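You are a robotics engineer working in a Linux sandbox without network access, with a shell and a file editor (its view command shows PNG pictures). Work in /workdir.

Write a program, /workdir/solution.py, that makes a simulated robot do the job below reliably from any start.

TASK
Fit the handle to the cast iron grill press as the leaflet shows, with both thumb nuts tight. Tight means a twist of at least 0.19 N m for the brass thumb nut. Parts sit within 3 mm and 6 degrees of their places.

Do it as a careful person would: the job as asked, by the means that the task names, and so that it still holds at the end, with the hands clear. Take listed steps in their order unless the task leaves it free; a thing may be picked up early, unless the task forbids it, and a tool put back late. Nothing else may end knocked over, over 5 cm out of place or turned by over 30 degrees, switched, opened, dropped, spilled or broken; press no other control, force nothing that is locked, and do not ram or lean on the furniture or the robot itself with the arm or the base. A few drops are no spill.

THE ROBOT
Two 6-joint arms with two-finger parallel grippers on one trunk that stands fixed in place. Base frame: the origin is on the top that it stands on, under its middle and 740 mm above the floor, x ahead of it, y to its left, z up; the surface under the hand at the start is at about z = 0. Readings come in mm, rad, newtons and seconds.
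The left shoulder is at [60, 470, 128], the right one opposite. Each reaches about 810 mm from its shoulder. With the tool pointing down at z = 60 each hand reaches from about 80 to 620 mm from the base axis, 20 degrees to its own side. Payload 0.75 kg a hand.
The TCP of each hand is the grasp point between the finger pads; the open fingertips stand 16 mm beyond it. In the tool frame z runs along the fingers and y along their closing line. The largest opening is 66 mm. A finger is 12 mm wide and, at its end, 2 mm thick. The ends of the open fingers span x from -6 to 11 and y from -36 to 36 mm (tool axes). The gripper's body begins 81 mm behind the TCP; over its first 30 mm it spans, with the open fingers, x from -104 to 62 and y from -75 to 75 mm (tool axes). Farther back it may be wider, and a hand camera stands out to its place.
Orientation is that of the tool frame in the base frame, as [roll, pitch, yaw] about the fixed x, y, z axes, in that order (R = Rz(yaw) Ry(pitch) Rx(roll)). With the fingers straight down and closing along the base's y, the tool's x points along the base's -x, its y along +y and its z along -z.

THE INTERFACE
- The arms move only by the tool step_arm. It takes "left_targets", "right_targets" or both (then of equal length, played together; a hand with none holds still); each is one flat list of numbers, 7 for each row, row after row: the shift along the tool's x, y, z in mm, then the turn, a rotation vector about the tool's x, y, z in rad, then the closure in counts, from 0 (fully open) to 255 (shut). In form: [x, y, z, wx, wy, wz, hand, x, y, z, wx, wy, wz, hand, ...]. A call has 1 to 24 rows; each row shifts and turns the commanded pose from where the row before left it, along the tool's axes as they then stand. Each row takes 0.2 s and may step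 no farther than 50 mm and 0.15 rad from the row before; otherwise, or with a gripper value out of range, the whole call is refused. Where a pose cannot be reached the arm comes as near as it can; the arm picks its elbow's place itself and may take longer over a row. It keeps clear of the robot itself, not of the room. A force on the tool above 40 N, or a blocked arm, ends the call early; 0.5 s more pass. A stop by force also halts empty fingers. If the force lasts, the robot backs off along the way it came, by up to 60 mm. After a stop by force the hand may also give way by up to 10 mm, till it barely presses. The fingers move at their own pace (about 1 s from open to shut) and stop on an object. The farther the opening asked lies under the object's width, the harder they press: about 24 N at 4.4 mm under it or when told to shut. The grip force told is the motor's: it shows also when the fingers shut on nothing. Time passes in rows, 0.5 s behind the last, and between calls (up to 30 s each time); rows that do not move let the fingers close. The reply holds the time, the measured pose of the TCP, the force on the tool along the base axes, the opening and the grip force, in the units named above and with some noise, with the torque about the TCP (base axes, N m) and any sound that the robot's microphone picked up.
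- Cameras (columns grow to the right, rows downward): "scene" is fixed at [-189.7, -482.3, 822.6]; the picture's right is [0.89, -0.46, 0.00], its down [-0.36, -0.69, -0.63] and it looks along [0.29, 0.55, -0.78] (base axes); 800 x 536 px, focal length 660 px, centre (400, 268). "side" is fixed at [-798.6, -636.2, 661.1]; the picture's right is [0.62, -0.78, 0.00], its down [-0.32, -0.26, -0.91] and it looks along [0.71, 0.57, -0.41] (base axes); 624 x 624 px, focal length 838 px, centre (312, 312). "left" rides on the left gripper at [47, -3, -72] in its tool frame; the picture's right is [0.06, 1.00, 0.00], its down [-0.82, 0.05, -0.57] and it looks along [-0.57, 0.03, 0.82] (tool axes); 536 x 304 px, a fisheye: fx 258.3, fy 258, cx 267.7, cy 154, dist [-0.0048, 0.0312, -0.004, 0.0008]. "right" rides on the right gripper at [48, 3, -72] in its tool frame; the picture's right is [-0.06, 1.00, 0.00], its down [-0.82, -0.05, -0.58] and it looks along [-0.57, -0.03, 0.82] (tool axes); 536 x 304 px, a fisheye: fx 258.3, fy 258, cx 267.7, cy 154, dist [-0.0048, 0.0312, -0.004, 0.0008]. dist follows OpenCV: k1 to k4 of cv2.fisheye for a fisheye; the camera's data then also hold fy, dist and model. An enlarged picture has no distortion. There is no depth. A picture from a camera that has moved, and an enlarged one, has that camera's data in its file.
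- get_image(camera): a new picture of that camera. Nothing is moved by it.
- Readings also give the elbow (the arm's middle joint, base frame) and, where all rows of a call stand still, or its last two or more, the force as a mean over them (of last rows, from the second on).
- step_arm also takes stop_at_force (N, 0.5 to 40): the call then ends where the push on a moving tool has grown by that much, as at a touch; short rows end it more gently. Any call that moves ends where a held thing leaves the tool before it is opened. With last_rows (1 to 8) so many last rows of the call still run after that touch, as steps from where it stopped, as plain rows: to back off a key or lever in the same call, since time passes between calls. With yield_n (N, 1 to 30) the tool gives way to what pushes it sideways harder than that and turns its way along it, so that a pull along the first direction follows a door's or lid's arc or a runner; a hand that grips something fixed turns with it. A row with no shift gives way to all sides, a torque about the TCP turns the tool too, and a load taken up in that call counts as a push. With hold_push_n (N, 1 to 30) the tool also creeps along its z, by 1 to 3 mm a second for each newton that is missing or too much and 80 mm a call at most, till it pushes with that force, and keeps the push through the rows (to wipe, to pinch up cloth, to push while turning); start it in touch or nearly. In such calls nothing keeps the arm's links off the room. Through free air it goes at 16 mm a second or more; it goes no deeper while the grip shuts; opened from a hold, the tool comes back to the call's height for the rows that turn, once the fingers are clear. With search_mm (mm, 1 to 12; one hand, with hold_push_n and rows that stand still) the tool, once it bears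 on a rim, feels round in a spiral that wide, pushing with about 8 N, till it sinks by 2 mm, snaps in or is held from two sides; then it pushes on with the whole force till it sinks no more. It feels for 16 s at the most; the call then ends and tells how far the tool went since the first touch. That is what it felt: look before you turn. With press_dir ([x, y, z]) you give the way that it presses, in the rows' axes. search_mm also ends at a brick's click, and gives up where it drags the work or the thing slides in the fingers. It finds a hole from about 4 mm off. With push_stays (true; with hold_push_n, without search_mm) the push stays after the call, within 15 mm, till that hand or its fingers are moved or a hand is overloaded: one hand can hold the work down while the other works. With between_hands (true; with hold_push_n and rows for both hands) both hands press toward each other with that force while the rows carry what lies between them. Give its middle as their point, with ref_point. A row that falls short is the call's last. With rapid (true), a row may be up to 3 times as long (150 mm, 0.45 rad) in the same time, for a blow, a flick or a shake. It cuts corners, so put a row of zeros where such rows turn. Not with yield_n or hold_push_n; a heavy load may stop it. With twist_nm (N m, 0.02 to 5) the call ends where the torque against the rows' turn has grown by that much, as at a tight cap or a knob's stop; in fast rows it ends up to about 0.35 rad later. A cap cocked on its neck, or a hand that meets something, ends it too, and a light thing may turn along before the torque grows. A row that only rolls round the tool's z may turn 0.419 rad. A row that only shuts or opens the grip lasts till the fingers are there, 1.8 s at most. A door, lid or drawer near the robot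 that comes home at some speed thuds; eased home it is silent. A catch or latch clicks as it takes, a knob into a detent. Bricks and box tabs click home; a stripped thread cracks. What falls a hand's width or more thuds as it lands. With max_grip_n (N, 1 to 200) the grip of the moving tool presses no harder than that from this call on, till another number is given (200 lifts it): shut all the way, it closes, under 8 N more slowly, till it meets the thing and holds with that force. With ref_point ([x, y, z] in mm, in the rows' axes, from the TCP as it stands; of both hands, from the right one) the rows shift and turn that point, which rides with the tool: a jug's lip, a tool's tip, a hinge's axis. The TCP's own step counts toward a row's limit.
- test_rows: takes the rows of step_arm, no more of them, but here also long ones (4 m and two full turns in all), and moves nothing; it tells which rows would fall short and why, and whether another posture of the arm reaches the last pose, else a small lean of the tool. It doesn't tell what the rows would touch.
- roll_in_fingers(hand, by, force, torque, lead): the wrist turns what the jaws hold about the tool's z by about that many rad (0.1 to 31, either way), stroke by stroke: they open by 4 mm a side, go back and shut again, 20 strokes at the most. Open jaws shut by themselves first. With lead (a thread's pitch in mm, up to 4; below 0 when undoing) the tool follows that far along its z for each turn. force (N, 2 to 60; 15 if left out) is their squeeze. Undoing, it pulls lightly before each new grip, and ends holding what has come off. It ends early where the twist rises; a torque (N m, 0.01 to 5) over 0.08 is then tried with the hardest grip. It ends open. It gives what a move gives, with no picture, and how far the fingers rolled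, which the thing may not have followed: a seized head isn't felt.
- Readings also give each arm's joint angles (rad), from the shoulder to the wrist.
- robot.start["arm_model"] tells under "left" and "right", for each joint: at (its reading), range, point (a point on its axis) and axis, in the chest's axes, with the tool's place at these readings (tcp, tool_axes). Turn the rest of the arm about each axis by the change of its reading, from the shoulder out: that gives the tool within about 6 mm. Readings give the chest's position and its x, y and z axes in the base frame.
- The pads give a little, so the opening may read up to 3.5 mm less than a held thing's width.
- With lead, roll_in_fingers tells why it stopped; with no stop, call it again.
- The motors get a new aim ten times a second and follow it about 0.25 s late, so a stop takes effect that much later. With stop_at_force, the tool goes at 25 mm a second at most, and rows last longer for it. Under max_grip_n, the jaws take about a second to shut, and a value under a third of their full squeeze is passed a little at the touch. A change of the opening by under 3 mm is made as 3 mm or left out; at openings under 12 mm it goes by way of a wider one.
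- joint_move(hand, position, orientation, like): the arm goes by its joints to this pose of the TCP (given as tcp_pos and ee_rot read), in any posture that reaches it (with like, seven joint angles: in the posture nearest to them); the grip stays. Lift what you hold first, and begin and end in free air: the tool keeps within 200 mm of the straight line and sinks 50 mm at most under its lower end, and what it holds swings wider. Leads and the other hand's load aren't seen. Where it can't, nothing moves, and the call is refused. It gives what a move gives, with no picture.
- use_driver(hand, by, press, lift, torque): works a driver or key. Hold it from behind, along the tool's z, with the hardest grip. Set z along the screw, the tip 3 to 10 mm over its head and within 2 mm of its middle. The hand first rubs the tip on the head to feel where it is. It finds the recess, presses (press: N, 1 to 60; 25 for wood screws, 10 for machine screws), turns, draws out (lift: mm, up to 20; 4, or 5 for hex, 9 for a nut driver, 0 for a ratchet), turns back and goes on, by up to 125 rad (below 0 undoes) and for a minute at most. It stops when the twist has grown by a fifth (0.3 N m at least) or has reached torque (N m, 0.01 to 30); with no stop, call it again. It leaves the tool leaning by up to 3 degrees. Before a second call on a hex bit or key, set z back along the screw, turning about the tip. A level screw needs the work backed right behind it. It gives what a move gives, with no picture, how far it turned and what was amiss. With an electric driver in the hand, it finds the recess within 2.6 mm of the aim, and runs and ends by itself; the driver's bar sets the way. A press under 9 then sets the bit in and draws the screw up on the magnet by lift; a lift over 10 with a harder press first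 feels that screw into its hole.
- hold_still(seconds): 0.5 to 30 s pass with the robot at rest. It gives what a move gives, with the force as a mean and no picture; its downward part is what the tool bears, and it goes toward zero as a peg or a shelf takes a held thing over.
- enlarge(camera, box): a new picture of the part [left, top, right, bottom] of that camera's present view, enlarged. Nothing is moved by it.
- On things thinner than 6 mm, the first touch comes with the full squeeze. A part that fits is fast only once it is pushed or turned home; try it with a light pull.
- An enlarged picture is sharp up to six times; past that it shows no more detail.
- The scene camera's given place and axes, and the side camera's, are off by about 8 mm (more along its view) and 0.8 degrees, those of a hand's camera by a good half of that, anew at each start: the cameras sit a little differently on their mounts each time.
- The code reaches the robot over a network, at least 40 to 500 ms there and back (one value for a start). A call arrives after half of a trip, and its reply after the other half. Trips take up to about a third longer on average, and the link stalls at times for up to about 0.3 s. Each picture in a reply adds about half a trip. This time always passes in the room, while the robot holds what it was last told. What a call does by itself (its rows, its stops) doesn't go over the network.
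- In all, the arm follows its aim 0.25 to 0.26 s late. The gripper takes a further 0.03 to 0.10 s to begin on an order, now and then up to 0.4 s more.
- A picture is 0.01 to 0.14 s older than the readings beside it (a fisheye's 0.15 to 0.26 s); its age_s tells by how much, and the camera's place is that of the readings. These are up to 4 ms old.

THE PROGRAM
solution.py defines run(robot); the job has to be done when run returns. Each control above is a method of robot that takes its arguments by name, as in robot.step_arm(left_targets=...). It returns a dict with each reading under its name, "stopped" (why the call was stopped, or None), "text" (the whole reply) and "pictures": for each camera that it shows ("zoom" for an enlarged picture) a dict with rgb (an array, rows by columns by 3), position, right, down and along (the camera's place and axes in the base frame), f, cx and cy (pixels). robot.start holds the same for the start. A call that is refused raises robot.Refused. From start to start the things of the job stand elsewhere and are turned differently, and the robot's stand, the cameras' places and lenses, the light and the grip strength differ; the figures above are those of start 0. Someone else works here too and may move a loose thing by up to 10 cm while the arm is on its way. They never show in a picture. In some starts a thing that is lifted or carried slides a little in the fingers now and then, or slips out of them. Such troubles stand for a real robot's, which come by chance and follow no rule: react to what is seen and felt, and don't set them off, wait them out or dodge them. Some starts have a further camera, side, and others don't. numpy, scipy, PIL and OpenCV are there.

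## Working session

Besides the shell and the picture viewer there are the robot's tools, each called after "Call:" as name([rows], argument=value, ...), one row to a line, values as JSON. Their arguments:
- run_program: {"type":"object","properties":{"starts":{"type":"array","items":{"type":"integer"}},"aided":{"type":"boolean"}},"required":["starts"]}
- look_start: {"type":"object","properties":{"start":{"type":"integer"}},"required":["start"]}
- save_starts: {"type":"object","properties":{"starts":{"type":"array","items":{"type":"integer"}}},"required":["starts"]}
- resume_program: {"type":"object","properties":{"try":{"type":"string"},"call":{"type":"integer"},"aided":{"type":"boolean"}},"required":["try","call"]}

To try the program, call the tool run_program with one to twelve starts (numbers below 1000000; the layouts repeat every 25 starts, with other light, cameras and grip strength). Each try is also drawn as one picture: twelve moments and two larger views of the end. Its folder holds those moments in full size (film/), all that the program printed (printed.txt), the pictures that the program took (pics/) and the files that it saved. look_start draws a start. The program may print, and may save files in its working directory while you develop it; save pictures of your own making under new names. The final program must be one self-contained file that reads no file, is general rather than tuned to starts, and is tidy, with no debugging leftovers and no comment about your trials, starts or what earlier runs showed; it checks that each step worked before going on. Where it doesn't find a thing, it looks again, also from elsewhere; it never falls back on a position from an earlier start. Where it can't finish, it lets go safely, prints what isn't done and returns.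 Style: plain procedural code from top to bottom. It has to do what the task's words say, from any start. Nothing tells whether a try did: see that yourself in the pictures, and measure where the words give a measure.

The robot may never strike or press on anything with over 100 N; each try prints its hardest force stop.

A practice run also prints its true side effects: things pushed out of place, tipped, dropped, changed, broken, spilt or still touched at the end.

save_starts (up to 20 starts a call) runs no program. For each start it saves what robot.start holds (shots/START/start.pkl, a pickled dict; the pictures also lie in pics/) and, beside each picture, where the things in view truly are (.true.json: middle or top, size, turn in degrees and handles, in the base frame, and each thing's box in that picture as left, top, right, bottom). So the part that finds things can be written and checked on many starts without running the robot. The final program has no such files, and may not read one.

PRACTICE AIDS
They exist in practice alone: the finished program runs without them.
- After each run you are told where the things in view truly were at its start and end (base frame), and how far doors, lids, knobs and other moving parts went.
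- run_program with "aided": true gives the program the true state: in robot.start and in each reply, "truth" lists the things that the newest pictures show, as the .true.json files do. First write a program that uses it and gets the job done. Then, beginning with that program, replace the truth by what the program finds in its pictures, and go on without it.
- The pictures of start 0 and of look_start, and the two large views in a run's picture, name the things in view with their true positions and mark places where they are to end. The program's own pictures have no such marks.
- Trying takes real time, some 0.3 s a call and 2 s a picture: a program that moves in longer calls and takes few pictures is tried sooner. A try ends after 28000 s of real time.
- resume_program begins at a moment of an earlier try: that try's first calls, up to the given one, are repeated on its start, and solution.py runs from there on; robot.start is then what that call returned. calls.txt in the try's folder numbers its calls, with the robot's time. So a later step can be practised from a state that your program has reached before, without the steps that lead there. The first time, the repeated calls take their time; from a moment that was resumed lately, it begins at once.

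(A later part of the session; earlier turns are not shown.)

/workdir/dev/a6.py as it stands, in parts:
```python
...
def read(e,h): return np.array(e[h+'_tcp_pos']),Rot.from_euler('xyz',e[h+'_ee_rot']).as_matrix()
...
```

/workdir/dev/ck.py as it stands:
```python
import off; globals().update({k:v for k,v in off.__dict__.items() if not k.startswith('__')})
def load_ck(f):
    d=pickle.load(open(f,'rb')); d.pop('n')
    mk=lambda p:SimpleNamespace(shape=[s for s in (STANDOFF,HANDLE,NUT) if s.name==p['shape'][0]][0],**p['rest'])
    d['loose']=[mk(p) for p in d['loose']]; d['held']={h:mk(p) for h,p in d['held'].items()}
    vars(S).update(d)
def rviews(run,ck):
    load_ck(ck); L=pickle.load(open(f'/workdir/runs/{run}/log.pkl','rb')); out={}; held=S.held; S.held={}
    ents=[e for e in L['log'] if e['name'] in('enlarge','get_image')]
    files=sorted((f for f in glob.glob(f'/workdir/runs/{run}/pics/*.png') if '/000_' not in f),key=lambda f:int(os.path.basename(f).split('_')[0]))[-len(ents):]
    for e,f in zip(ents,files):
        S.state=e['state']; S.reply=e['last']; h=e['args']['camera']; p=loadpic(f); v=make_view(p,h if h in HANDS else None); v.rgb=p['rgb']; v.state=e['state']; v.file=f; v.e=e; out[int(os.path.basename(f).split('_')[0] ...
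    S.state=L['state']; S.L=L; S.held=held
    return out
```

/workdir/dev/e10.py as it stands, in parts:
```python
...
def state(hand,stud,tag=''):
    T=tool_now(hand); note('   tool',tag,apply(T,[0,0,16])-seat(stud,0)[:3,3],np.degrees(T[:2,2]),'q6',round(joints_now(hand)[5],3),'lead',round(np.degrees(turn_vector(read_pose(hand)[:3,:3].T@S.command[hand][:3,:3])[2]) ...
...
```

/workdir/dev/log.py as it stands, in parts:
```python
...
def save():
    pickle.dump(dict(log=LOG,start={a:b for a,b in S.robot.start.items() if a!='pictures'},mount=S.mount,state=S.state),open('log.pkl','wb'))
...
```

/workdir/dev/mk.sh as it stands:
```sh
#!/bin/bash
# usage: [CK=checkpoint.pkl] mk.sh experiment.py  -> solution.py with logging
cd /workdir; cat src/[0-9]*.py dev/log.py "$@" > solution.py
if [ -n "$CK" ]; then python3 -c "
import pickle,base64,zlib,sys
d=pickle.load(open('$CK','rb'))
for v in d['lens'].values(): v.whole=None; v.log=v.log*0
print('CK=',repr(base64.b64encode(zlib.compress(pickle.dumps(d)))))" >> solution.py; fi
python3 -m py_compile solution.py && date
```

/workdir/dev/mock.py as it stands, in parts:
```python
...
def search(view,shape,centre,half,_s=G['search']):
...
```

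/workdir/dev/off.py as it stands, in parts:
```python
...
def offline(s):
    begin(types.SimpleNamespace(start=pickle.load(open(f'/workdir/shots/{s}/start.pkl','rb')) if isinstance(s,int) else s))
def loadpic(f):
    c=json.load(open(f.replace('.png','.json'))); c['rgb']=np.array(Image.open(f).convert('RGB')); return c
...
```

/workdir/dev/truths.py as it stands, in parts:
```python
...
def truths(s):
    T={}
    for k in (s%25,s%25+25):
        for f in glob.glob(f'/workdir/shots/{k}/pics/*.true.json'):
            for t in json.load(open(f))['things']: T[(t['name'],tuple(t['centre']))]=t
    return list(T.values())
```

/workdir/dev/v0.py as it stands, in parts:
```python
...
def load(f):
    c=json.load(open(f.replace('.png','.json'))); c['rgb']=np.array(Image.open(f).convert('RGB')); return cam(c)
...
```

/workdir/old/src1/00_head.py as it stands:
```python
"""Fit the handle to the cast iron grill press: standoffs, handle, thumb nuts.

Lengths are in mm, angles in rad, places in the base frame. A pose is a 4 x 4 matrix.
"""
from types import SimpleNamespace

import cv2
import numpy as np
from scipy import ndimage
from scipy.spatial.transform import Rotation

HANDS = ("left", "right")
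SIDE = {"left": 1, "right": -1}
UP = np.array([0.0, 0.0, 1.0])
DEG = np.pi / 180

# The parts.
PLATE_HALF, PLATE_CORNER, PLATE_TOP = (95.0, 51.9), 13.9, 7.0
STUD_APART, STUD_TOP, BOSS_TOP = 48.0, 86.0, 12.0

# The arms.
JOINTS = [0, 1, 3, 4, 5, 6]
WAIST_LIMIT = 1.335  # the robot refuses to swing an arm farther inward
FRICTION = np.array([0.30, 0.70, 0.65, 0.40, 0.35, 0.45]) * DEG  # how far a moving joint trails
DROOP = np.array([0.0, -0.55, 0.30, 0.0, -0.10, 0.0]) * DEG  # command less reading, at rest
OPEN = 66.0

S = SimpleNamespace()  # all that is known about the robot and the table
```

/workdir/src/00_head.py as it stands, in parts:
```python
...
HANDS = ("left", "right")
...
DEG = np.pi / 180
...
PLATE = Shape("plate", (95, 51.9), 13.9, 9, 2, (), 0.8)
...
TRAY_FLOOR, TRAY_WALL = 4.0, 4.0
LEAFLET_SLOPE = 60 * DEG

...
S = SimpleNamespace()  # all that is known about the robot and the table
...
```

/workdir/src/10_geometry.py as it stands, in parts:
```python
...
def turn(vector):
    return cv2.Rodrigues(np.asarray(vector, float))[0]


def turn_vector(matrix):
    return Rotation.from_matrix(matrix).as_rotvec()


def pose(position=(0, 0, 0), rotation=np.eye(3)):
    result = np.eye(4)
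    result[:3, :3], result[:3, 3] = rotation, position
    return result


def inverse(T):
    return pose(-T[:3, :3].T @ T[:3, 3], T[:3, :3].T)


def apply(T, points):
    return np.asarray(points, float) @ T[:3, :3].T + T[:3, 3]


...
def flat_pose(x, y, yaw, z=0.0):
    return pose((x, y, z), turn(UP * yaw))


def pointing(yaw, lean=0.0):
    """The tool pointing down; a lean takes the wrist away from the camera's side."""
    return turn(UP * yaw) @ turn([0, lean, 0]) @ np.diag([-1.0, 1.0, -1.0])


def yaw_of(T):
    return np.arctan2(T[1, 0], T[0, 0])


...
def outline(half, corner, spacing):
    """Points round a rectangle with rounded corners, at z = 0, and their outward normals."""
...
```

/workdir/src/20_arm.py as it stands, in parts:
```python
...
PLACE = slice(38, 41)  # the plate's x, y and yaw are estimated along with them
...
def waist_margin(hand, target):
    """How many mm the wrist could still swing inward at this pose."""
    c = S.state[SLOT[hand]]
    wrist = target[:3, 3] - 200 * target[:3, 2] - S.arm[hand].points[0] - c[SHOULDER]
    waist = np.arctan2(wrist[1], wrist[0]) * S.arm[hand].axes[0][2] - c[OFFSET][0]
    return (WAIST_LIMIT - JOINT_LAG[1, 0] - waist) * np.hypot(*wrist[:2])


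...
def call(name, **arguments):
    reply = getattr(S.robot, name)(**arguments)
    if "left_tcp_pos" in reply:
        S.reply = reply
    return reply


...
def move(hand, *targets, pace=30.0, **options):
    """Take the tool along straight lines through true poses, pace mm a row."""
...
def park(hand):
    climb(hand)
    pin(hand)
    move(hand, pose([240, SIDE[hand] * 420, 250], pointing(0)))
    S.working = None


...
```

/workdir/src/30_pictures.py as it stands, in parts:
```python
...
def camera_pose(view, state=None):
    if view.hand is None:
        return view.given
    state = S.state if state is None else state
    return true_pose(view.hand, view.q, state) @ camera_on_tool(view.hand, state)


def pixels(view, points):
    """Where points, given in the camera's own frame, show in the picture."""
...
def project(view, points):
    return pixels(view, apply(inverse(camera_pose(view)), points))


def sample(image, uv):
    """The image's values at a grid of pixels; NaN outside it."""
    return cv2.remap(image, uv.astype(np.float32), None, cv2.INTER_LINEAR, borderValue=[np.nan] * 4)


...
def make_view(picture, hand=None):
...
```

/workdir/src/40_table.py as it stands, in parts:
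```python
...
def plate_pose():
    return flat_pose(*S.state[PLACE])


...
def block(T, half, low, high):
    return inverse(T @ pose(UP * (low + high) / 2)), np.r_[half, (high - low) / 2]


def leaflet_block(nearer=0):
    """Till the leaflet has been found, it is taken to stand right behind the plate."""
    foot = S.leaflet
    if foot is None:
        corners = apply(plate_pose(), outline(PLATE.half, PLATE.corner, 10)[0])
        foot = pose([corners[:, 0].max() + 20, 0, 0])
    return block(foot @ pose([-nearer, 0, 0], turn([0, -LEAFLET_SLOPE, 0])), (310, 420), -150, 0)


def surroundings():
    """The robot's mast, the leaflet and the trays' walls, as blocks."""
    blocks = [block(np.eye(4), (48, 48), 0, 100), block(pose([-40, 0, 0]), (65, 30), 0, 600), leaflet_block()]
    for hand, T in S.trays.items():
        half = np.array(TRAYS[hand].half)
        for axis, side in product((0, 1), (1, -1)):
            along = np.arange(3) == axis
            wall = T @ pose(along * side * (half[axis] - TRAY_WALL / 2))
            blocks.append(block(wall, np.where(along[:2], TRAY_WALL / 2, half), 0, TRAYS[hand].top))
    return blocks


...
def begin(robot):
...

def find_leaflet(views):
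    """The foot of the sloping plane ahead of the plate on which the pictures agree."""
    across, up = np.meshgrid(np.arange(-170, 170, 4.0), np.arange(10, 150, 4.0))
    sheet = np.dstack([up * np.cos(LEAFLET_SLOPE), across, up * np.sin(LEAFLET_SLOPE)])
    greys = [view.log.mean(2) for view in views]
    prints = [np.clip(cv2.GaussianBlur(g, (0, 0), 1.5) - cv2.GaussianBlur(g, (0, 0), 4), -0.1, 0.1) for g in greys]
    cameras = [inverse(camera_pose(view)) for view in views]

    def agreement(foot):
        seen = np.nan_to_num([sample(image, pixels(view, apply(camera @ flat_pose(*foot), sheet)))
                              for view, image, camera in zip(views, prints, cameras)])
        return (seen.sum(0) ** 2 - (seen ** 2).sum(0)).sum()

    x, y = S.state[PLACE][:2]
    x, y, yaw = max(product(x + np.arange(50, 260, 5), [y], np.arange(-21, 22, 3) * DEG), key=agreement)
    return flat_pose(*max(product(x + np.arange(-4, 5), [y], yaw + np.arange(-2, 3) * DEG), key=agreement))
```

```bash
cd /workdir && ls runs/021_start202 runs/021_start202/film; grep -v -E "plate (left|right)|look " runs/021_start202/notes.txt | cut -c1-190 | head -80
```

```text
runs/021_start202:
calls.txt
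ck_prep.pkl
ck_reach.pkl
ck_s1.pkl
ck_s2.pkl
film
film.png
log.pkl
notes.txt
pics
printed.txt
solution.py
watchdog.txt

runs/021_start202/film:
00_0s.png
01_39s.png
02_77s.png
03_135s.png
04_202s.png
05_285s.png
06_394s.png
07_542s.png
08_710s.png
09_878s.png
10_1027s.png
11_1173s.png
[30 67s] fingers right 0.64 29 1.2 [-6.65 -3.71  4.63] [-7.65 -3.25  5.67]
[66 148s] fingers left 0.64 28 0.2 [1.04 1.   3.8 ] [0.91 0.89 3.81]
[75 171s] CHECKPOINT prep call 75
[75 171s] reach [44, 44] [0. 0. 0.] 36 1 [26.47 -1.35  0.22]
[81 185s] stud 1 True 0.98 65 0.3 [ 0.   -0.1  -0.13]
[81 185s] pull right 1 36 5.9 [1.13 6.  ]
[86 201s]   pulled 5.6 [ 9.37 -2.56 -0.  ] [-2.2, 5.0, 3.5]
[92 211s] reach [26, 26] [18.62  2.34  0.17] 28 -1 [39.3   1.48 -0.01]
[96 217s] stud -1 True 1.0 80 0.4 [-0.05  0.   -0.16]
[96 217s] pull right -1 28 6.3 [-19.33  12.  ]
[102 234s]   pulled 5.6 [12.6  -2.24 -0.27] [-5.1, -2.3, -0.5]
[108 244s] reach [14, 14] [29.64  3.69  0.07] 17 1 [42.51  2.99  0.17]
[112 251s] stud 1 True 0.85 55 0.2 [-0.01 -0.04 -0.07]
[112 251s] pull right 1 17 5.8 [4.92 0.  ]
[117 265s]   pulled 5.6 [ 9.81 -1.9  -0.12] [-5.3, -2.3, -0.6]
[123 275s] reach [9, 9] [35.39  5.78  0.12] 11 1 [44.01  5.2   0.19]
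[127 281s] stud 1 True 0.91 59 0.3 [-0.04 -0.05 -0.13]
[127 281s] pull right 1 11 5.4 [-7.25  0.  ]
[132 295s]   pulled 5.6 [ 7.4  -0.71 -0.16] [-2.1, 0.1, 3.4]
[138 305s] reach [6, 7] [37.7   6.78  0.13] 10 -1 [45.55  6.38  0.07]
[142 311s] stud -1 True 1.0 66 0.4 [ 0.11 -0.12 -0.06]
[142 311s] pull right -1 10 5.6 [-36.14   6.  ]
[147 325s]   pulled 5.9 [ 8.8  -0.31 -0.58] [-3.1, -1.6, -0.4]
[153 335s] reach [6, 7] [38.05  7.73  0.13] 10 -1 [45.19  7.38  0.07]
[157 342s] stud -1 True 1.0 66 0.2 [-0.    0.07 -0.08]
[157 342s] pull right -1 10 5.6 [-36.46   6.  ]
[163 356s]   pulled 5.9 [ 9.85  0.2  -0.77] [-5.3, -5.9, -0.1]
[169 367s] CHECKPOINT reach call 169
[178 388s] pick standoff 4.0 [ 0. 24.] 30 0.97 [-0.25 -0.02  0.  ]
[181 394s]   down [-0.45 -0.35  0.1  -0.    0.    0.01]
[184 398s] held 0.99 109 0 0 [ 0.03  0.25 -0.44 -0.02 -0.27 -0.  ] 14.8
[184 398s] over 3.0 2.1 [68.65 24.27]
[189 407s] stud 1 True 1.0 65 0.2 [ 0.11 -0.01 -0.03]
[190 407s] held 0.95 104 0 0 [ 0.08 -0.07 -0.01  0.05 -0.03  0.  ] 14.6
[198 423s] settled 1.2 [ 0.19 -0.46  0.2  -0.14 -0.15  0.15]
[199 423s] held 0.95 104 0 0 [ 0.   -0.03 -0.03  0.05 -0.01  0.  ] 14.6
[201 426s] held 0.93 102 0 0 [-0.01 -0.01  0.03  0.06 -0.01  0.  ] 14.6
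[201 426s] entered [-0.69  1.22 -5.38  0.05  0.33  1.06] 0.0 [-0.7, -0.9, 0.2]
[204 432s] settled 0.6 [-0.25 -0.04  0.64 -0.11  0.13  0.09]
[205 432s] held 0.96 105 0 0 [ 0.   -0.    0.01  0.01  0.03 -0.  ] 14.6
[207 435s] held 0.93 101 0 0 [-0.    0.   -0.   -0.04 -0.03 -0.  ] 14.6
[207 435s] entered [ 0.31  1.11 -4.86 -0.18  0.22  0.87] 0.0 [-1.5, 4.1, -1.0]
[211 442s] settled 0.7 [ 0.3  -0.02 -1.05  0.14 -0.04  0.72]
[212 442s] held 0.94 103 0 0 [ 0.   -0.01 -0.01  0.1   0.04 -0.  ] 14.6
[214 446s] held 0.95 104 0 0 [ 0.    0.   -0.   -0.02 -0.02 -0.  ] 14.6
[214 446s] entered [-0.43 -0.63 -5.53 -0.42  0.14  1.57] 0.0 [-2.7, 6.9, -0.9]
[217 451s] settled 0.8 [ 0.3  -0.02  0.17  0.04 -0.07  1.22]
[218 451s] held 0.94 103 0 0 [-0.   -0.    0.    0.02 -0.    0.  ] 14.6
[220 454s] held 0.94 102 0 0 [ 0.01 -0.01 -0.03 -0.04 -0.    0.  ] 14.6
[220 454s] entered [-1.17  0.59  0.11 -0.49  0.15  1.61] 0.0 [-0.6, 1.3, -3.3]
[221 460s] lowered [-0.41  0.92 -0.07  0.14 -0.05 -0.03] [0.0, -1.3, -1.7]
[224 464s]    on standoff [ 0.18  0.05 15.19] 0.78 85
[224 464s] CHECKPOINT s1 call 224
[233 482s] pick standoff 4.0 [0. 6.] 30 0.86 [-0.44 -0.35 -0.16]
[237 490s]   down [-0.23 -0.56  0.18 -0.01  0.    0.  ]
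[240 495s] held 0.96 111 0 0 [ 0.17  0.26 -0.24 -0.16 -0.18 -0.  ] 14.8
[240 495s] over 3.0 2.9 [23.71  6.18]
[245 503s] stud -1 True 1.0 66 0.8 [0.28 0.06 0.13]
[246 503s] held 0.92 106 0 0 [ 0.16 -0.09  0.38  0.1   0.04 -0.  ] 14.8
[255 520s] settled 1.7 [ 0.03  0.67 -1.46  0.07  0.13  0.42]
[256 520s] held 0.89 102 0 0 [ 0.03 -0.   -0.05 -0.    0.01  0.  ] 14.8
[258 523s] held 0.89 102 0 0 [ 0.01 -0.   -0.01  0.    0.02 -0.  ] 14.8
[258 523s] entered [ 0.5   0.15 -0.12 -1.06 -0.25  0.38] 0.0 [0.3, -0.8, -0.4]
[259 529s] lowered [-0.18  0.81  0.51 -0.11 -0.25  0.22] [1.2, -4.0, -0.5]
[262 533s]    on standoff [ 0.7   0.19 15.91] 0.78 91
[262 533s] CHECKPOINT s2 call 262
[267 542s] stage [260. 230.   0.] 3.5488522207419866
[271 555s] pick handle 3.5 [86.16  0.  ] 44 0.81 [-0.14 -0.4  -0.92]
[274 561s]   down [-0.29 -0.36  0.23 -0.   -0.    0.  ]
[277 565s] held 0.77 199 0 0 [ 0.03  0.18 -0.03 -0.11  0.03  0.19] 29.1
[278 569s]    <step_arm> ['stopped in row 6 (left hand): the held thing left the tool; the commanded pose is now the measured one'] stopped in row 6 (left hand): the held thing left the tool
[278 569s] MISHAP the handle slipped out of the fingers
[287 585s] stage [260. 230.   0.] 3.5476132049915936
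[291 597s] pick handle 3.5 [86.4  0. ] 44 0.81 [-0.12 -0.52 -1.2 ]
[294 603s]   down [ 0.75  0.35  0.6  -0.   -0.    0.  ]
[297 607s] held 0.75 194 0 4 [-0.51  0.16  4.55  0.01 -0.12  0.44] 29.1
[309 633s] stage [260. 230.   0.] 3.549775882549909
[313 644s] pick handle 3.5 [85.99  0.  ] 44 0.81 [-0.31 -0.61 -0.51]
[315 650s]   down [ 0.44  0.14 -0.1   0.    0.    0.  ]
[318 653s] held 0.73 187 -25 0 [-0.54  0.15  3.58  0.06 -0.36  0.3 ] 29.1
```

```bash
cd /workdir && grep -h "robot's body" runs/02*/notes.txt | cut -c1-330 | sort | uniq -c | head -8; grep -l "robot's body" runs/*/notes.txt; for f in runs/01[3-9]*/notes.txt runs/02*/notes.txt; do for h in left right; do grep "plate $h True" $f | tail -1 | sed -E 's/.*plate ([a-z]+) True [^[]*\[([^]]*)\].*/\1 \2/' ; done; done | awk '{print $1,$2}' | sort | uniq | tr '\n' ';'; cat > /tmp/bp.py <<'E'
import sys; sys.path.insert(0,'/workdir/dev')
from ck import *
offline(0); v=make_view(S.robot.start['pictures']['scene'])
def back(u,w,z):
    d=v.given[:3,:3]@np.r_[(np.array([u,w])-v.centre)/v.focal,1]; return v.given[:3,3]+d*(z-v.given[2,3])/d[2]
for p in ((187,179),(180,170),(335,148),(345,130),(325,97),(300,146),(318,125),(250,115)): print(p,back(*p,0).round(),back(*p,30).round())
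for n in range(25):
    T=[t for t in truths(n) if 'handle' in t['name']]
    print(n,[(t['name'][-6:],t['centre'][:2],t['yaw']) for t in T])
E
python3 /tmp/bp.py
```

```text
      1 [280 526s]    <step_arm> ["left hand out of reach, approached as far as the arm can: row 5 (row 5: the arm would meet the robot's body; short by 5.0 mm and 0.0 rad)"] None
      1 [293 552s]    <step_arm> ["left hand out of reach, approached as far as the arm can: row 5 (row 5: the arm would meet the robot's body; short by 5.0 mm and 0.0 rad)"] None
      1 [305 578s]    <step_arm> ["left hand out of reach, approached as far as the arm can: row 4 (row 4: the arm would meet the robot's body; short by 5.0 mm and 0.0 rad)"] None
      1 [319 604s]    <step_arm> ["left hand out of reach, approached as far as the arm can: row 4 (row 4: the arm would meet the robot's body; short by 6.0 mm and 0.0 rad)"] None
      1 [332 630s]    <step_arm> ["left hand out of reach, approached as far as the arm can: row 5 (row 5: the arm would meet the robot's body; short by 5.0 mm and 0.0 rad)"] None
      1 [346 656s]    <step_arm> ["left hand out of reach, approached as far as the arm can: row 5 (row 5: the arm would meet the robot's body; short by 4.0 mm and 0.0 rad)"] None
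runs/021_start204/notes.txt
left -0.24;left -0.25;left -0.26;left -0.35;left -0.37;left -0.56;left -0.58;left -0.64;left -0.68;left -0.79;left -0.87;left -0.99;left -1.2;left -1.23;left -1.29;left -1.6;left 0.06;left 0.21;left 0.36;left 0.46;left 0.71;left 0.98;left 1.06;right -0.09;right -0.24;right -0.55;right -0.67;right -0.71;right -1.01;right -1.02;right -1.61;right -2.04;right -2.58;right 0.27;right 0.55;right 0.62;right 0.65;right 0.71;right 0.72;right 0.75;right 0.81;right 0.84;right 0.92;right 1.03;right 1.11;right 1.18;(187, 179) [-126.  460.    0.] [-128.  425.   30.]
(180, 170) [-130.  489.    0.] [-132.  453.   30.]
(335, 148) [144. 413.   0.] [131. 380.  30.]
(345, 130) [182. 451.   0.] [168. 417.  30.]
(325, 97) [189. 563.   0.] [175. 525.  30.]
(300, 146) [ 88. 449.  -0.] [ 78. 415.  30.]
(318, 125) [142. 489.   0.] [130. 454.  30.]
(250, 115) [ 36. 579.   0.] [ 27. 541.  30.]
0 [('handle', [160.0, 204.0], -93.0), ('e tray', [125.0, 206.0], -93.0)]
1 [('handle', [128.0, 215.0], 169.0), ('e tray', [135.0, 185.0], -90.0)]
2 [('handle', [164.0, 180.0], -94.0), ('e tray', [129.0, 182.0], -94.0)]
3 [('handle', [170.0, 203.0], -88.0), ('e tray', [135.0, 202.0], -88.0)]
4 [('handle', [103.0, 227.0], -90.0), ('e tray', [68.0, 227.0], -90.0)]
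5 [('handle', [170.0, 235.0], -90.0), ('e tray', [135.0, 235.0], -90.0)]
6 [('handle', [178.0, 204.0], -91.0), ('e tray', [143.0, 204.0], -91.0)]
7 [('handle', [186.0, 182.0], -88.0), ('e tray', [151.0, 181.0], -88.0)]
8 [('handle', [166.0, 189.0], -87.0), ('e tray', [131.0, 187.0], -87.0)]
9 [('handle', [170.0, 185.0], -90.0), ('e tray', [135.0, 185.0], -90.0)]
10 [('handle', [150.0, 209.0], -62.0), ('e tray', [123.0, 188.0], -76.0)]
11 [('handle', [159.0, 187.0], -82.0), ('e tray', [125.0, 183.0], -82.0)]
12 [('handle', [206.0, 188.0], -86.0), ('e tray', [171.0, 185.0], -86.0)]
13 [('handle', [170.0, 185.0], -90.0), ('e tray', [135.0, 185.0], -90.0)]
14 [('handle', [126.0, 250.0], -2.0), ('e tray', [125.0, 209.0], -95.0)]
15 [('handle', [165.0, 163.0], 100.0)]
16 [('handle', [222.0, 192.0], -87.0), ('e tray', [187.0, 190.0], -87.0)]
17 [('handle', [302.0, 168.0], -92.0), ('e tray', [238.0, 186.0], -90.0)]
18 [('handle', [170.0, 185.0], -90.0)]
19 [('handle', [156.0, 198.0], -91.0)]
20 [('handle', [170.0, 185.0], -90.0)]
21 [('handle', [120.0, 235.0], -90.0), ('e tray', [85.0, 235.0], -90.0)]
22 [('handle', [160.0, 174.0], -98.0), ('e tray', [126.0, 179.0], -98.0)]
23 [('handle', [182.0, 196.0], 76.0), ('e tray', [128.0, 190.0], -103.0)]
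24 [('handle', [151.0, 212.0], -87.0), ('e tray', [116.0, 210.0], -87.0)]
```

```bash
cd /workdir && python3 -c "
from PIL import Image
a=Image.open('start0/pics/000_scene.png').crop((150,30,400,230)).resize((750,600),Image.LANCZOS); b=Image.open('start0/pics/000_side.png').resize((600,600))
m=Image.new('RGB',(1350,600)); m.paste(a,(0,0)); m.paste(b,(750,0)); m.save('/tmp/m.png')"
```

```text
(no output)
```

View /tmp/m.png

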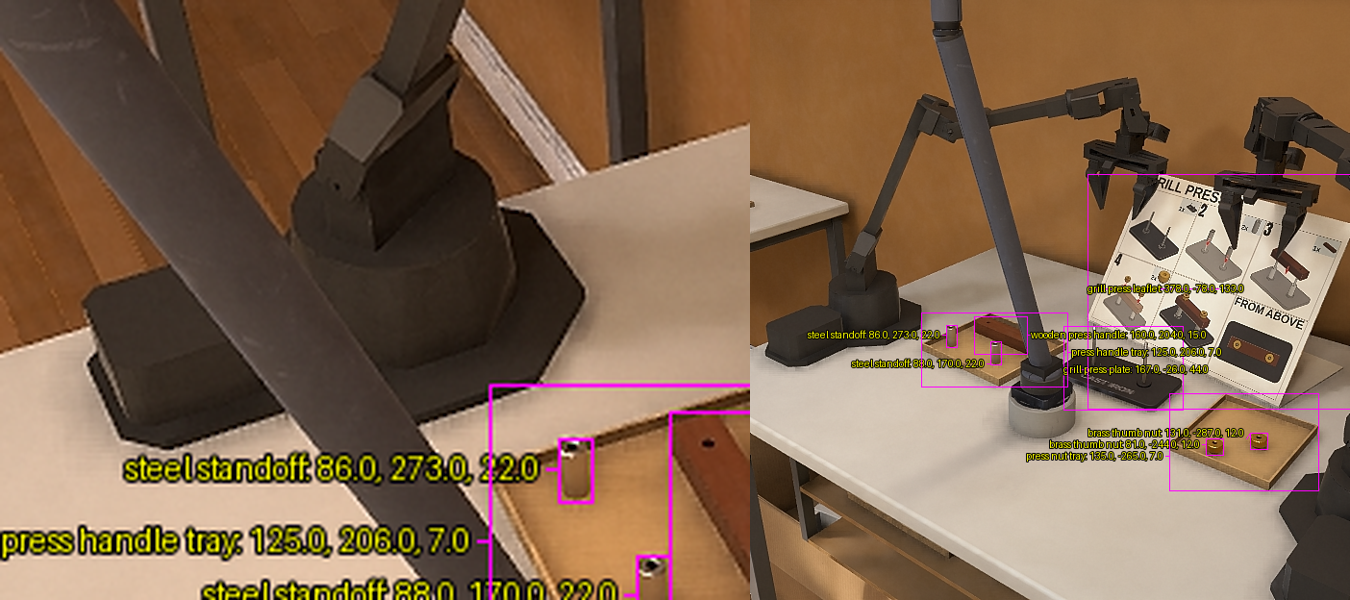

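```bash
cd /workdir && cat > dev/f1.py <<'E'
def run(robot):
    begin(robot); hand='left'; out=[]
    park('right')
    move(hand, pose([200,200,200],pointing(0)))
    def row(A,B): return [*(A[:3,:3].T@(B[:3,3]-A[:3,3])),*turn_vector(A[:3,:3].T@B[:3,:3]),0]
    for x in (100,140,180,220):
      for yaw in (0,45,90,135,-45,-90):
        for lean in (0,25,-25):
            R=pointing(yaw*DEG,lean*DEG)
            P=[S.command[hand],pose([x+80,200,150],R),pose([x+80,170,25],R)]+[pose([x,200+10*k,25],R) for k in range(22)]
            r=call('test_rows',left_targets=sum((row(a,b) for a,b in zip(P,P[1:])),[]))
            out.append((x,yaw,lean,r['text']))
    pickle.dump(out,open('probe.pkl','wb')); print(out[20][3][:600])
E
dev/mk.sh dev/f1.py
```

```text
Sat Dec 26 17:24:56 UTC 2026
```

Call:
run_program(starts=[12], aided=true)

```text
start 12: the program ran to its end; ended at 25 s after 75 calls; force stops 0; side effects: none; picture: runs/022_start12/film.png
truly, at the start (base frame, mm): grill press plate middle [208.0, -57.0, 44.0], turned -71.0 degrees; wooden press handle middle [206.0, 188.0, 15.0], turned -86.0 degrees; steel standoff middle [278.0, 163.0, 18.0], turned 174.0 degrees; steel standoff middle [143.0, 100.0, 22.0], turned -176.0 degrees; brass thumb nut middle [204.0, -217.0, 12.0], turned -179.0 degrees; brass thumb nut middle [127.0, -264.0, 12.0], turned -128.0 degrees; grill press leaflet middle [439.0, -43.0, 133.0], turned -89.0 degrees; press handle tray middle [171.0, 185.0, 7.0], turned -86.0 degrees; press nut tray middle [182.0, -268.0, 7.0], turned -95.0 degrees
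truly, at the end (base frame, mm): grill press plate middle [208.0, -57.0, 44.0], turned -71.0 degrees; wooden press handle middle [206.0, 188.0, 15.0], turned -86.0 degrees; steel standoff middle [278.0, 163.0, 18.0], turned 174.0 degrees; steel standoff middle [143.0, 100.0, 22.0], turned -176.0 degrees; brass thumb nut middle [204.0, -217.0, 12.0], turned -179.0 degrees; brass thumb nut middle [127.0, -264.0, 12.0], turned -128.0 degrees; press handle tray middle [171.0, 185.0, 7.0], turned -86.0 degrees; press nut tray middle [182.0, -268.0, 7.0], turned -95.0 degrees; grill press leaflet middle [439.0, -43.0, 133.0], turned -89.0 degrees
left hand would fall short: row 3, 4, 5, 6, 7, 8, 9, 10, 11, 12, 13, 14, 15, 16, 17, 18, 19, 20, 21, 22, 23, 24 (row 3: the arm would meet the robot's body; short by 81.0 mm and 0.0 rad; no clear posture reaches the last pose from here)
```

```bash
cd /workdir && cat > /tmp/pr.py <<'E'
import sys,re; sys.path.insert(0,'/workdir/dev')
from ck import *
offline(12)
body=np.array(list(product(np.linspace(-104,62,9),np.linspace(-75,75,7),(-81,-111))))
for x,yaw,lean,t in pickle.load(open('runs/022_start12/probe.pkl','rb')):
    m=re.search(r'\(row (\d+): ([^;]*);',t)
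    if not m: continue
    k=int(m.group(1)); y=200+10*(k-3); T=pose([x,y,25],pointing(yaw*DEG,lean*DEG))
    P=apply(T,body); d=np.hypot(P[:,0]-60,P[:,1]-470); w=T[:3,3]-200*T[:3,2]
    print(x,yaw,lean,'k',k,'y',y,m.group(2)[-12:],'body',round(d.min()),P[d.argmin()].round(),'wr',round(np.hypot(w[0]-60,w[1]-470)),'waist',round(waist_margin('left',T)))
E
python3 /tmp/pr.py
```

```text
100 0 0 k 3 y 200 robot's body body 195 [ 59. 275. 106.] wr 273 waist -26
100 0 25 k 15 y 320 robot's body body 77 [ 78. 395. 125.] wr 195 waist 88
100 0 -25 k 1 y 180 robot's body body 215 [ 66. 255.  99.] wr 293 waist -115
100 45 0 k 3 y 200 robot's body body 156 [121. 327. 106.] wr 273 waist -26
100 45 25 k 12 y 290 robot's body body 81 [120. 416.  99.] wr 156 waist 71
100 45 -25 k 1 y 180 robot's body body 197 [ 89. 275. 142.] wr 350 waist -104
100 90 0 k 3 y 200 robot's body body 166 [ 50. 304. 106.] wr 273 waist -26
100 90 25 k 3 y 200 robot's body body 129 [ 50. 341.  82.] wr 190 waist -5
100 90 -25 k 3 y 200 robot's body body 210 [ 50. 260. 142.] wr 357 waist -46
100 135 0 k 1 y 180 he shoulder) body 165 [ 79. 307. 106.] wr 293 waist -30
100 135 25 k 1 y 180 he shoulder) body 137 [ 53. 333.  82.] wr 231 waist -75
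100 135 -25 k 1 y 180 he shoulder) body 201 [111. 275. 142.] wr 364 waist 13
100 -45 0 k 3 y 200 robot's body body 180 [109. 297. 106.] wr 273 waist -26
100 -45 25 k 18 y 350 robot's body body 91 [120. 401. 125.] wr 206 waist 55
100 -45 -25 k 3 y 200 robot's body body 145 [ 80. 326.  99.] wr 211 waist -71
100 -90 0 k 3 y 200 robot's body body 208 [ 50. 262. 106.] wr 273 waist -26
100 -90 25 k 3 y 200 robot's body body 248 [ 50. 222. 125.] wr 357 waist -46
100 -90 -25 k 3 y 200 robot's body body 167 [ 50. 303.  99.] wr 190 waist -5
140 0 0 k 15 y 320 robot's body body 77 [ 78. 395. 106.] wr 170 waist 42
140 0 25 k 17 y 340 robot's body body 80 [118. 415. 125.] wr 210 waist 139
140 0 -25 k 3 y 200 robot's body body 195 [ 56. 275. 108.] wr 270 waist -70
140 45 0 k 15 y 320 robot's body body 88 [116. 403. 106.] wr 170 waist 42
140 45 25 k 15 y 320 robot's body body 88 [120. 406. 125.] wr 166 waist 126
140 45 -25 k 3 y 200 robot's body body 188 [129. 295. 142.] wr 330 waist -59
140 90 0 k 18 y 350 robot's body body 17 [ 65. 454. 106.] wr 144 waist 50
140 90 25 k 7 y 240 robot's body body 89 [ 65. 381.  82.] wr 166 waist 43
140 90 -25 k 21 y 380 robot's body body 30 [ 65. 440. 142.] wr 192 waist 36
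140 135 0 k 1 y 180 he shoulder) body 174 [119. 307. 106.] wr 301 waist 8
140 135 25 k 1 y 180 he shoulder) body 141 [ 93. 333.  82.] wr 231 waist -35
140 135 -25 k 1 y 180 he shoulder) body 215 [151. 275. 142.] wr 377 waist 52
140 -45 0 k 19 y 360 robot's body body 72 [114. 422. 106.] wr 136 waist 53
140 -45 25 k 22 y 390 robot's body body 91 [124. 406. 125.] wr 198 waist 108
140 -45 -25 k 3 y 200 robot's body body 156 [120. 326.  99.] wr 211 waist -31
140 -90 0 k 18 y 350 robot's body body 58 [ 65. 412. 106.] wr 144 waist 50
140 -90 25 k 20 y 370 robot's body body 78 [ 65. 392. 125.] wr 201 waist 34
140 -90 -25 k 13 y 300 robot's body body 67 [ 65. 403.  99.] wr 117 waist 60
180 0 0 k 18 y 350 robot's body body 73 [118. 425. 106.] wr 170 waist 92
180 0 -25 k 3 y 200 robot's body body 196 [ 77. 275.  99.] wr 272 waist -30
180 45 0 k 18 y 350 robot's body body 95 [127. 403. 106.] wr 170 waist 92
180 45 25 k 18 y 350 robot's body body 95 [125. 401. 116.] wr 190 waist 191
180 45 -25 k 3 y 200 robot's body body 206 [169. 295. 142.] wr 335 waist -20
180 90 0 k 19 y 360 robot's body body 45 [105. 464. 106.] wr 163 waist 96
180 90 25 k 10 y 270 robot's body body 74 [105. 411.  82.] wr 167 waist 94
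180 90 -25 k 21 y 380 robot's body body 54 [105. 440. 142.] wr 212 waist 77
180 135 0 k 1 y 180 he shoulder) body 191 [159. 307. 106.] wr 314 waist 47
180 135 25 k 1 y 180 he shoulder) body 155 [133. 333.  82.] wr 238 waist 4
180 135 -25 k 1 y 180 he shoulder) body 234 [191. 275. 142.] wr 393 waist 92
180 -45 0 k 23 y 400 robot's body body 73 [118. 426. 106.] wr 139 waist 111
180 -45 -25 k 15 y 320 robot's body body 88 [125. 411.  99.] wr 108 waist 38
180 -90 0 k 19 y 360 robot's body body 66 [105. 422. 106.] wr 163 waist 96
180 -90 25 k 21 y 380 robot's body body 82 [105. 402. 125.] wr 212 waist 77
180 -90 -25 k 17 y 340 robot's body body 52 [105. 443.  99.] wr 128 waist 124
220 0 -25 k 22 y 390 robot's body body 57 [117. 465.  99.] wr 110 waist 57
220 45 0 k 22 y 390 robot's body body 95 [123. 399. 106.] wr 179 waist 155
220 45 -25 k 22 y 390 robot's body body 95 [130. 406.  90.] wr 172 waist 66
220 90 0 k 22 y 390 robot's body body 85 [145. 473. 106.] wr 179 waist 155
220 90 25 k 20 y 370 robot's body body 85 [145. 474.  99.] wr 161 waist 198
220 135 0 k 1 y 180 he shoulder) body 215 [199. 307. 106.] wr 331 waist 87
220 135 25 k 1 y 180 he shoulder) body 178 [173. 333.  82.] wr 251 waist 43
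220 135 -25 k 1 y 180 he shoulder) body 259 [231. 275. 142.] wr 413 waist 132
220 -45 -25 k 18 y 350 robot's body body 95 [129. 405.  99.] wr 117 waist 92
220 -90 0 k 22 y 390 robot's body body 87 [145. 452. 106.] wr 179 waist 155
220 -90 -25 k 20 y 370 robot's body body 85 [145. 473.  99.] wr 161 waist 198
```

```bash
cd /workdir && cat > /tmp/lf.py <<'E'
import sys,re; sys.path.insert(0,'/workdir/dev')
from ck import *
ims=[]
for run in sorted(glob.glob('runs/021*'))+sorted(glob.glob('runs/013*')):
    run=run[5:]; n=int(run.split('start')[1])
    L=pickle.load(open(f'/workdir/runs/{run}/log.pkl','rb'))
    st=dict(L['start']); st['pictures']={c:loadpic(f'/workdir/runs/{run}/pics/000_{c}.png') for c in ('left','right','scene')}; offline(st)
    ents=[e for e in L['log'] if e['name'] in('enlarge','get_image')]; files=sorted((f for f in glob.glob(f'/workdir/runs/{run}/pics/*.png') if '/000_' not in f),key=lambda f:int(os.path.basename(f).split('_')[0]))
    V={'left':[],'right':[]}
    for e,f in list(zip(ents,files))[:30]:
        h=e['args']['camera']
        if e['name']=='get_image' and h in HANDS and len(V[h])<7:
            S.reply=e['last']; S.state=e['state']; V[h].append(make_view(loadpic(f),h)); state=e['state']
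    S.state=state
    Lf=[t for t in L['start']['truth'] if 'leaflet' in t['name']] or [t for t in truths(n) if 'leaflet' in t['name']]
    Lf=Lf[0]; b=np.radians(Lf['yaw']+90); true=np.array(Lf['centre'][:2])-96.5*np.array([np.cos(b),np.sin(b)])
    views_=V['left']+V['right']
    if len(views_)<10: continue
    foot=find_leaflet(V['left']); 
    across, up = np.meshgrid(np.arange(-440, 440, 4.0), np.arange(6, 200, 4.0))
    sheet = np.dstack([up * np.cos(LEAFLET_SLOPE), across, up * np.sin(LEAFLET_SLOPE)])
    greys = [view.log.mean(2) for view in views_]
    prints = [np.clip(cv2.GaussianBlur(g, (0, 0), 1.5) - cv2.GaussianBlur(g, (0, 0), 4), -0.1, 0.1) for g in greys]
    raw=np.array([sample(im,project(v,apply(foot,sheet))) for v,im in zip(views_,prints)]); seen=np.nan_to_num(raw); cnt=np.isfinite(raw).sum(0)
    A=(seen.sum(0)**2-(seen**2).sum(0))/np.maximum(cnt*(cnt-1),6)
    col=A.mean(0); ty=apply(inverse(foot),[*true,0])
    w=np.convolve(col,np.ones(105),'same'); w2=np.convolve(np.minimum(col,0.0005),np.ones(105),'same')
    print(run,'true',ty[:2].round(),'est',across[0,w.argmax()],across[0,w2.argmax()],'cols seen>=2',across[0,(cnt>=2).any(0)][[0,-1]])
    im=np.clip(128+A[::-1]*30000,0,255).astype(np.uint8); im=cv2.cvtColor(cv2.resize(im,None,fx=3,fy=2,interpolation=cv2.INTER_NEAREST),cv2.COLOR_GRAY2RGB)
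    for y in (ty[1]-210,ty[1]+210): im[:,int(np.clip((y+440)/4*3,0,659))]=(255,0,0)
    ims.append(im)
ims+= [ims[0]*0]*(len(ims)%2)
Image.fromarray(np.vstack([np.hstack(ims[i:i+2]) for i in range(0,len(ims),2)])).save('/tmp/m.png')
E
python3 /tmp/lf.py
```

```text
021_start202 true [ 1. 48.] est 36.0 36.0 cols seen>=2 [-440.  364.]
021_start204 true [ 4. 18.] est -4.0 -4.0 cols seen>=2 [-440.  400.]
021_start207 true [  1. -58.] est -64.0 -48.0 cols seen>=2 [-412.  368.]
021_start208 true [  2. -26.] est -20.0 -24.0 cols seen>=2 [-360.  388.]
021_start217 true [  -1. -115.] est -116.0 -116.0 cols seen>=2 [-356.  436.]
021_start221 true [-0. 51.] est 44.0 44.0 cols seen>=2 [-384.  404.]
013_start101 true [ 1. 29.] est 24.0 24.0 cols seen>=2 [-352.  436.]
013_start104 true [ 5. 18.] est 8.0 8.0 cols seen>=2 [-368.  412.]
013_start107 true [ -2. -59.] est -64.0 -64.0 cols seen>=2 [-324.  368.]
013_start108 true [-11. -25.] est 28.0 28.0 cols seen>=2 [-348.  384.]
013_start110 true [  -1. -109.] est -112.0 -112.0 cols seen>=2 [-372.  388.]
013_start111 true [-1. 11.] est 4.0 4.0 cols seen>=2 [-348.  436.]
013_start112 true [-7. 13.] est 4.0 4.0 cols seen>=2 [-368.  408.]
013_start114 true [-2.  3.] est 0.0 0.0 cols seen>=2 [-356.  404.]
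013_start119 true [ -6. -68.] est -16.0 -16.0 cols seen>=2 [-228.  436.]
013_start121 true [-5. 49.] est 44.0 60.0 cols seen>=2 [-360.  392.]
013_start122 true [ 0. 43.] est 28.0 28.0 cols seen>=2 [-248.  416.]
013_start124 true [-2. 11.] est -8.0 -8.0 cols seen>=2 [-348.  436.]
```

View /tmp/m.png

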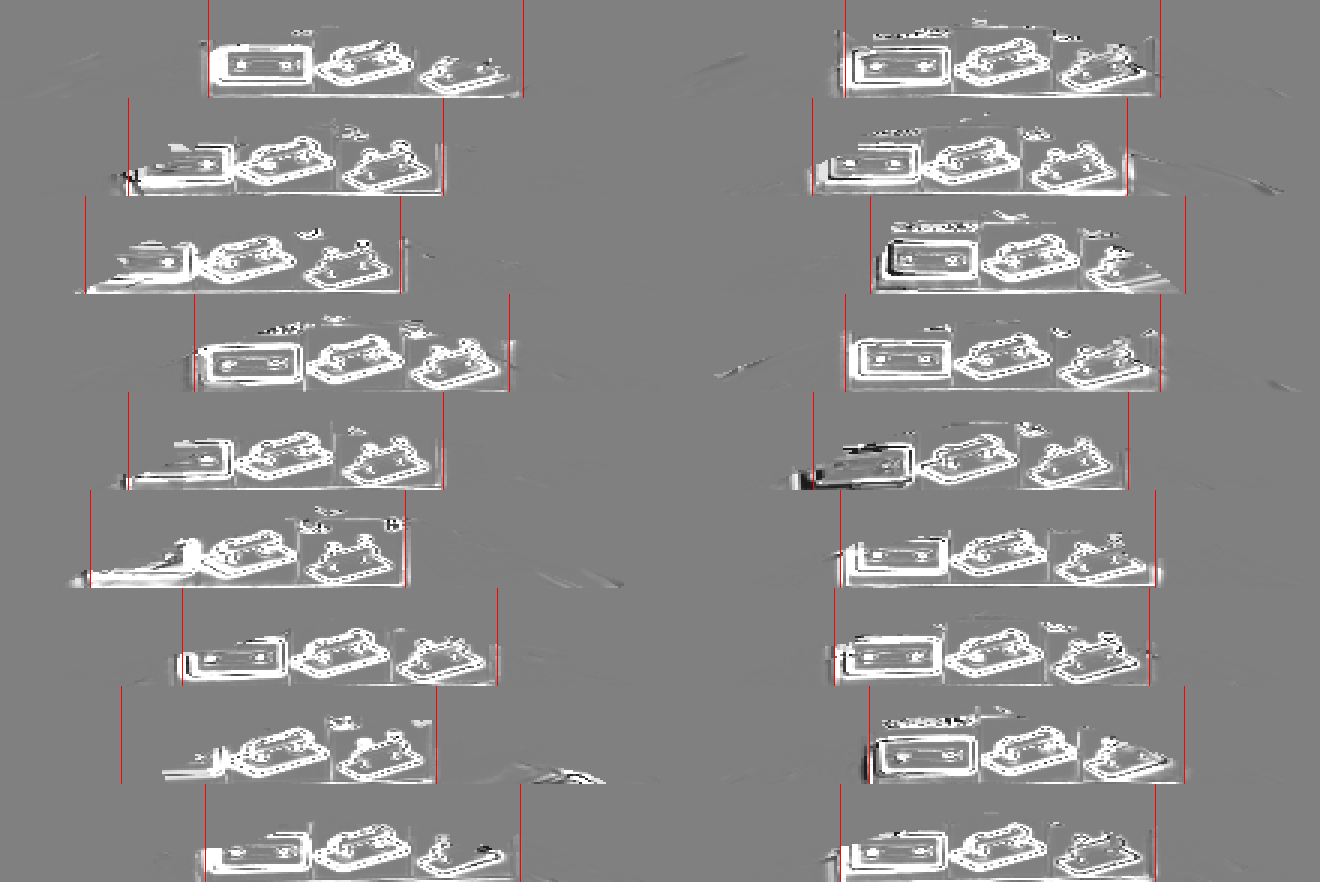

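```bash
cd /workdir && cp -r src src_v1 && cat > /tmp/ed.py <<'E'
import re,sys
def sub(f,a,b,n=1):
    s=open('/workdir/src/'+f).read(); assert s.count(a)>=1,(f,a); assert n==0 or s.count(a)==n,(f,a,s.count(a)); open('/workdir/src/'+f,'w').write(s.replace(a,b))
def fn(f,name,new):
    """replace a whole top-level function"""
    s=open('/workdir/src/'+f).read(); m=re.search(r'^def %s\(.*?(?=^def |^# ---|^[A-Z_]+ = |\Z)'%name,s,re.S|re.M); assert m,(f,name)
    open('/workdir/src/'+f,'w').write(s[:m.start()]+(new.strip('\n')+'\n\n\n' if new.strip() else '')+s[m.end():])
E
cp /tmp/ed.py dev/ed.py; cat > /tmp/p1.py <<'E'
import sys; sys.path.insert(0,'/workdir/dev')
from ed import *
sub('00_head.py','LEAFLET_SLOPE = 60 * DEG','LEAFLET_SLOPE, LEAFLET_WIDTH = 60 * DEG, 420')
fn('40_table.py','leaflet_block','''
def leaflet_block(nearer=0):
    """Till the leaflet has been found, it is taken to stand right behind the plate."""
    corners = apply(plate_pose(), outline(PLATE.half, PLATE.corner, 10)[0])
    foot, half = S.leaflet or (pose([corners[:, 0].max() + 20, 0, 0]), LEAFLET_WIDTH)
    return block(foot @ pose([-nearer, 0, 0], turn([0, -LEAFLET_SLOPE, 0])), (310, half), -150, 0)
''')
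sub('40_table.py','''    """The robot's mast, the leaflet and the trays' walls, as blocks."""
    blocks = [block(np.eye(4), (48, 48), 0, 100), block(pose([-40, 0, 0]), (65, 30), 0, 600), leaflet_block()]
''','''    """The robot's mast and the feet of its arms, the leaflet and the trays' walls, as blocks."""
    blocks = [block(np.eye(4), (48, 48), 0, 100), block(pose([-40, 0, 0]), (65, 30), 0, 600), leaflet_block()]
    blocks += [block(pose(S.arm[hand].points[0] * [1, 1, 0] - [50, 0, 0]), (150, 110), 0, 150) for hand in HANDS]
''')
fn('40_table.py','find_leaflet','''
def find_leaflet(views):
    """The sloping plane ahead of the plate on which the pictures agree: the middle of its foot, and half its width."""
    greys = [view.log.mean(2) for view in views]
    prints = [np.clip(cv2.GaussianBlur(g, (0, 0), 1.5) - cv2.GaussianBlur(g, (0, 0), 4), -0.1, 0.1) for g in greys]
    cameras = [inverse(camera_pose(view)) for view in views]

    def agreement(foot, across=np.arange(-170, 170, 4.0)):
        across, up = np.meshgrid(across, np.arange(10, 150, 4.0))
        sheet = np.dstack([up * np.cos(LEAFLET_SLOPE), across, up * np.sin(LEAFLET_SLOPE)])
        seen = np.nan_to_num([sample(image, pixels(view, apply(camera @ flat_pose(*foot), sheet)))
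                              for view, image, camera in zip(views, prints, cameras)])
        return (seen.sum(0) ** 2 - (seen ** 2).sum(0)).sum(0)

    x, y = S.state[PLACE][:2]
    x, y, yaw = max(product(x + np.arange(50, 260, 5), [y], np.arange(-21, 22, 3) * DEG), key=lambda f: agreement(f).sum())
    foot = max(product(x + np.arange(-4, 5), [y], yaw + np.arange(-2, 3) * DEG), key=lambda f: agreement(f).sum())
    across = np.arange(-450, 450, 4.0)
    covered = np.convolve(np.maximum(agreement(foot, across), 0), np.ones(LEAFLET_WIDTH // 4), "same")
    low, high = across[covered > 0.995 * covered.max()][[0, -1]]
    return flat_pose(*foot) @ pose([0, (high + low) / 2, 0]), (high - low + LEAFLET_WIDTH) / 2 + 10
''')
E
python3 /tmp/p1.py && cat > /tmp/lf.py <<'E'
import sys,re,time; sys.path.insert(0,'/workdir/dev')
from ck import *
for run in sorted(glob.glob('runs/021*'))+sorted(glob.glob('runs/013*')):
    run=run[5:]; n=int(run.split('start')[1])
    L=pickle.load(open(f'/workdir/runs/{run}/log.pkl','rb'))
    st=dict(L['start']); st['pictures']={c:loadpic(f'/workdir/runs/{run}/pics/000_{c}.png') for c in ('left','right','scene')}; offline(st)
    ents=[e for e in L['log'] if e['name'] in('enlarge','get_image')]; files=sorted((f for f in glob.glob(f'/workdir/runs/{run}/pics/*.png') if '/000_' not in f),key=lambda f:int(os.path.basename(f).split('_')[0]))
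    V={'left':[],'right':[]}
    for e,f in list(zip(ents,files))[:30]:
        h=e['args']['camera']
        if e['name']=='get_image' and h in HANDS and len(V[h])<7:
            S.reply=e['last']; S.state=e['state']; V[h].append(make_view(loadpic(f),h)); state=e['state']
    S.state=state
    Lf=[t for t in L['start']['truth'] if 'leaflet' in t['name']] or [t for t in truths(n) if 'leaflet' in t['name']]
    Lf=Lf[0]; b=np.radians(Lf['yaw']+90); true=np.array(Lf['centre'][:2])-96.5*np.array([np.cos(b),np.sin(b)])
    out=[]
    for vs in (V['right'],V['left']+V['right']):
        t=time.time(); foot,half=find_leaflet(vs); ty=apply(inverse(foot),[*true,0]); out+=['| dx',round(ty[0]),'dyaw',round(np.degrees(yaw_of(foot)-b)),'pad R/L',round(ty[1]-210+half),round(half-ty[1]-210)]
    print(run,*out,round(time.time()-t,1))
E
python3 /tmp/lf.py
```

```text
021_start202 | dx -1 dyaw 0 pad R/L 68 4 | dx -1 dyaw 0 pad R/L 56 0 5.0
021_start204 | dx 3 dyaw 0 pad R/L 46 6 | dx 3 dyaw -1 pad R/L 38 10 5.2
021_start207 | dx 2 dyaw 0 pad R/L 18 22 | dx 2 dyaw 0 pad R/L 26 18 5.2
021_start208 | dx 1 dyaw 0 pad R/L 42 14 | dx 0 dyaw 0 pad R/L 14 34 4.9
021_start217 | dx 1 dyaw 0 pad R/L 12 56 | dx 1 dyaw 0 pad R/L 8 52 4.0
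021_start221 | dx -1 dyaw 0 pad R/L 158 10 | dx -1 dyaw 0 pad R/L 98 14 2.6
013_start101 | dx 2 dyaw 1 pad R/L 13 19 | dx 4 dyaw 2 pad R/L 25 15 2.5
013_start104 | dx 3 dyaw 0 pad R/L 30 10 | dx 1 dyaw -1 pad R/L 22 10 2.4
013_start107 | dx 0 dyaw -1 pad R/L 29 27 | dx 0 dyaw 0 pad R/L 33 31 2.4
013_start108 | dx -6 dyaw -1 pad R/L 39 13 | dx -5 dyaw -1 pad R/L 31 13 2.4
013_start110 | dx 2 dyaw 0 pad R/L 7 77 | dx -1 dyaw 1 pad R/L 7 21 2.6
013_start111 | dx -7 dyaw 0 pad R/L 44 8 | dx -4 dyaw 1 pad R/L 35 1 2.3
013_start112 | dx -5 dyaw -1 pad R/L 41 15 | dx -5 dyaw 1 pad R/L 37 11 2.9
013_start114 | dx -1 dyaw 0 pad R/L 39 17 | dx -1 dyaw 0 pad R/L 35 13 2.6
013_start119 | dx 0 dyaw -3 pad R/L 32 148 | dx -1 dyaw -3 pad R/L 20 108 2.7
013_start121 | dx -4 dyaw -1 pad R/L 105 7 | dx -4 dyaw -1 pad R/L 49 15 3.6
013_start122 | dx 0 dyaw 0 pad R/L 19 17 | dx 1 dyaw 3 pad R/L 39 9 2.7
013_start124 | dx -2 dyaw 0 pad R/L 27 13 | dx -4 dyaw 1 pad R/L 43 1 2.7
```

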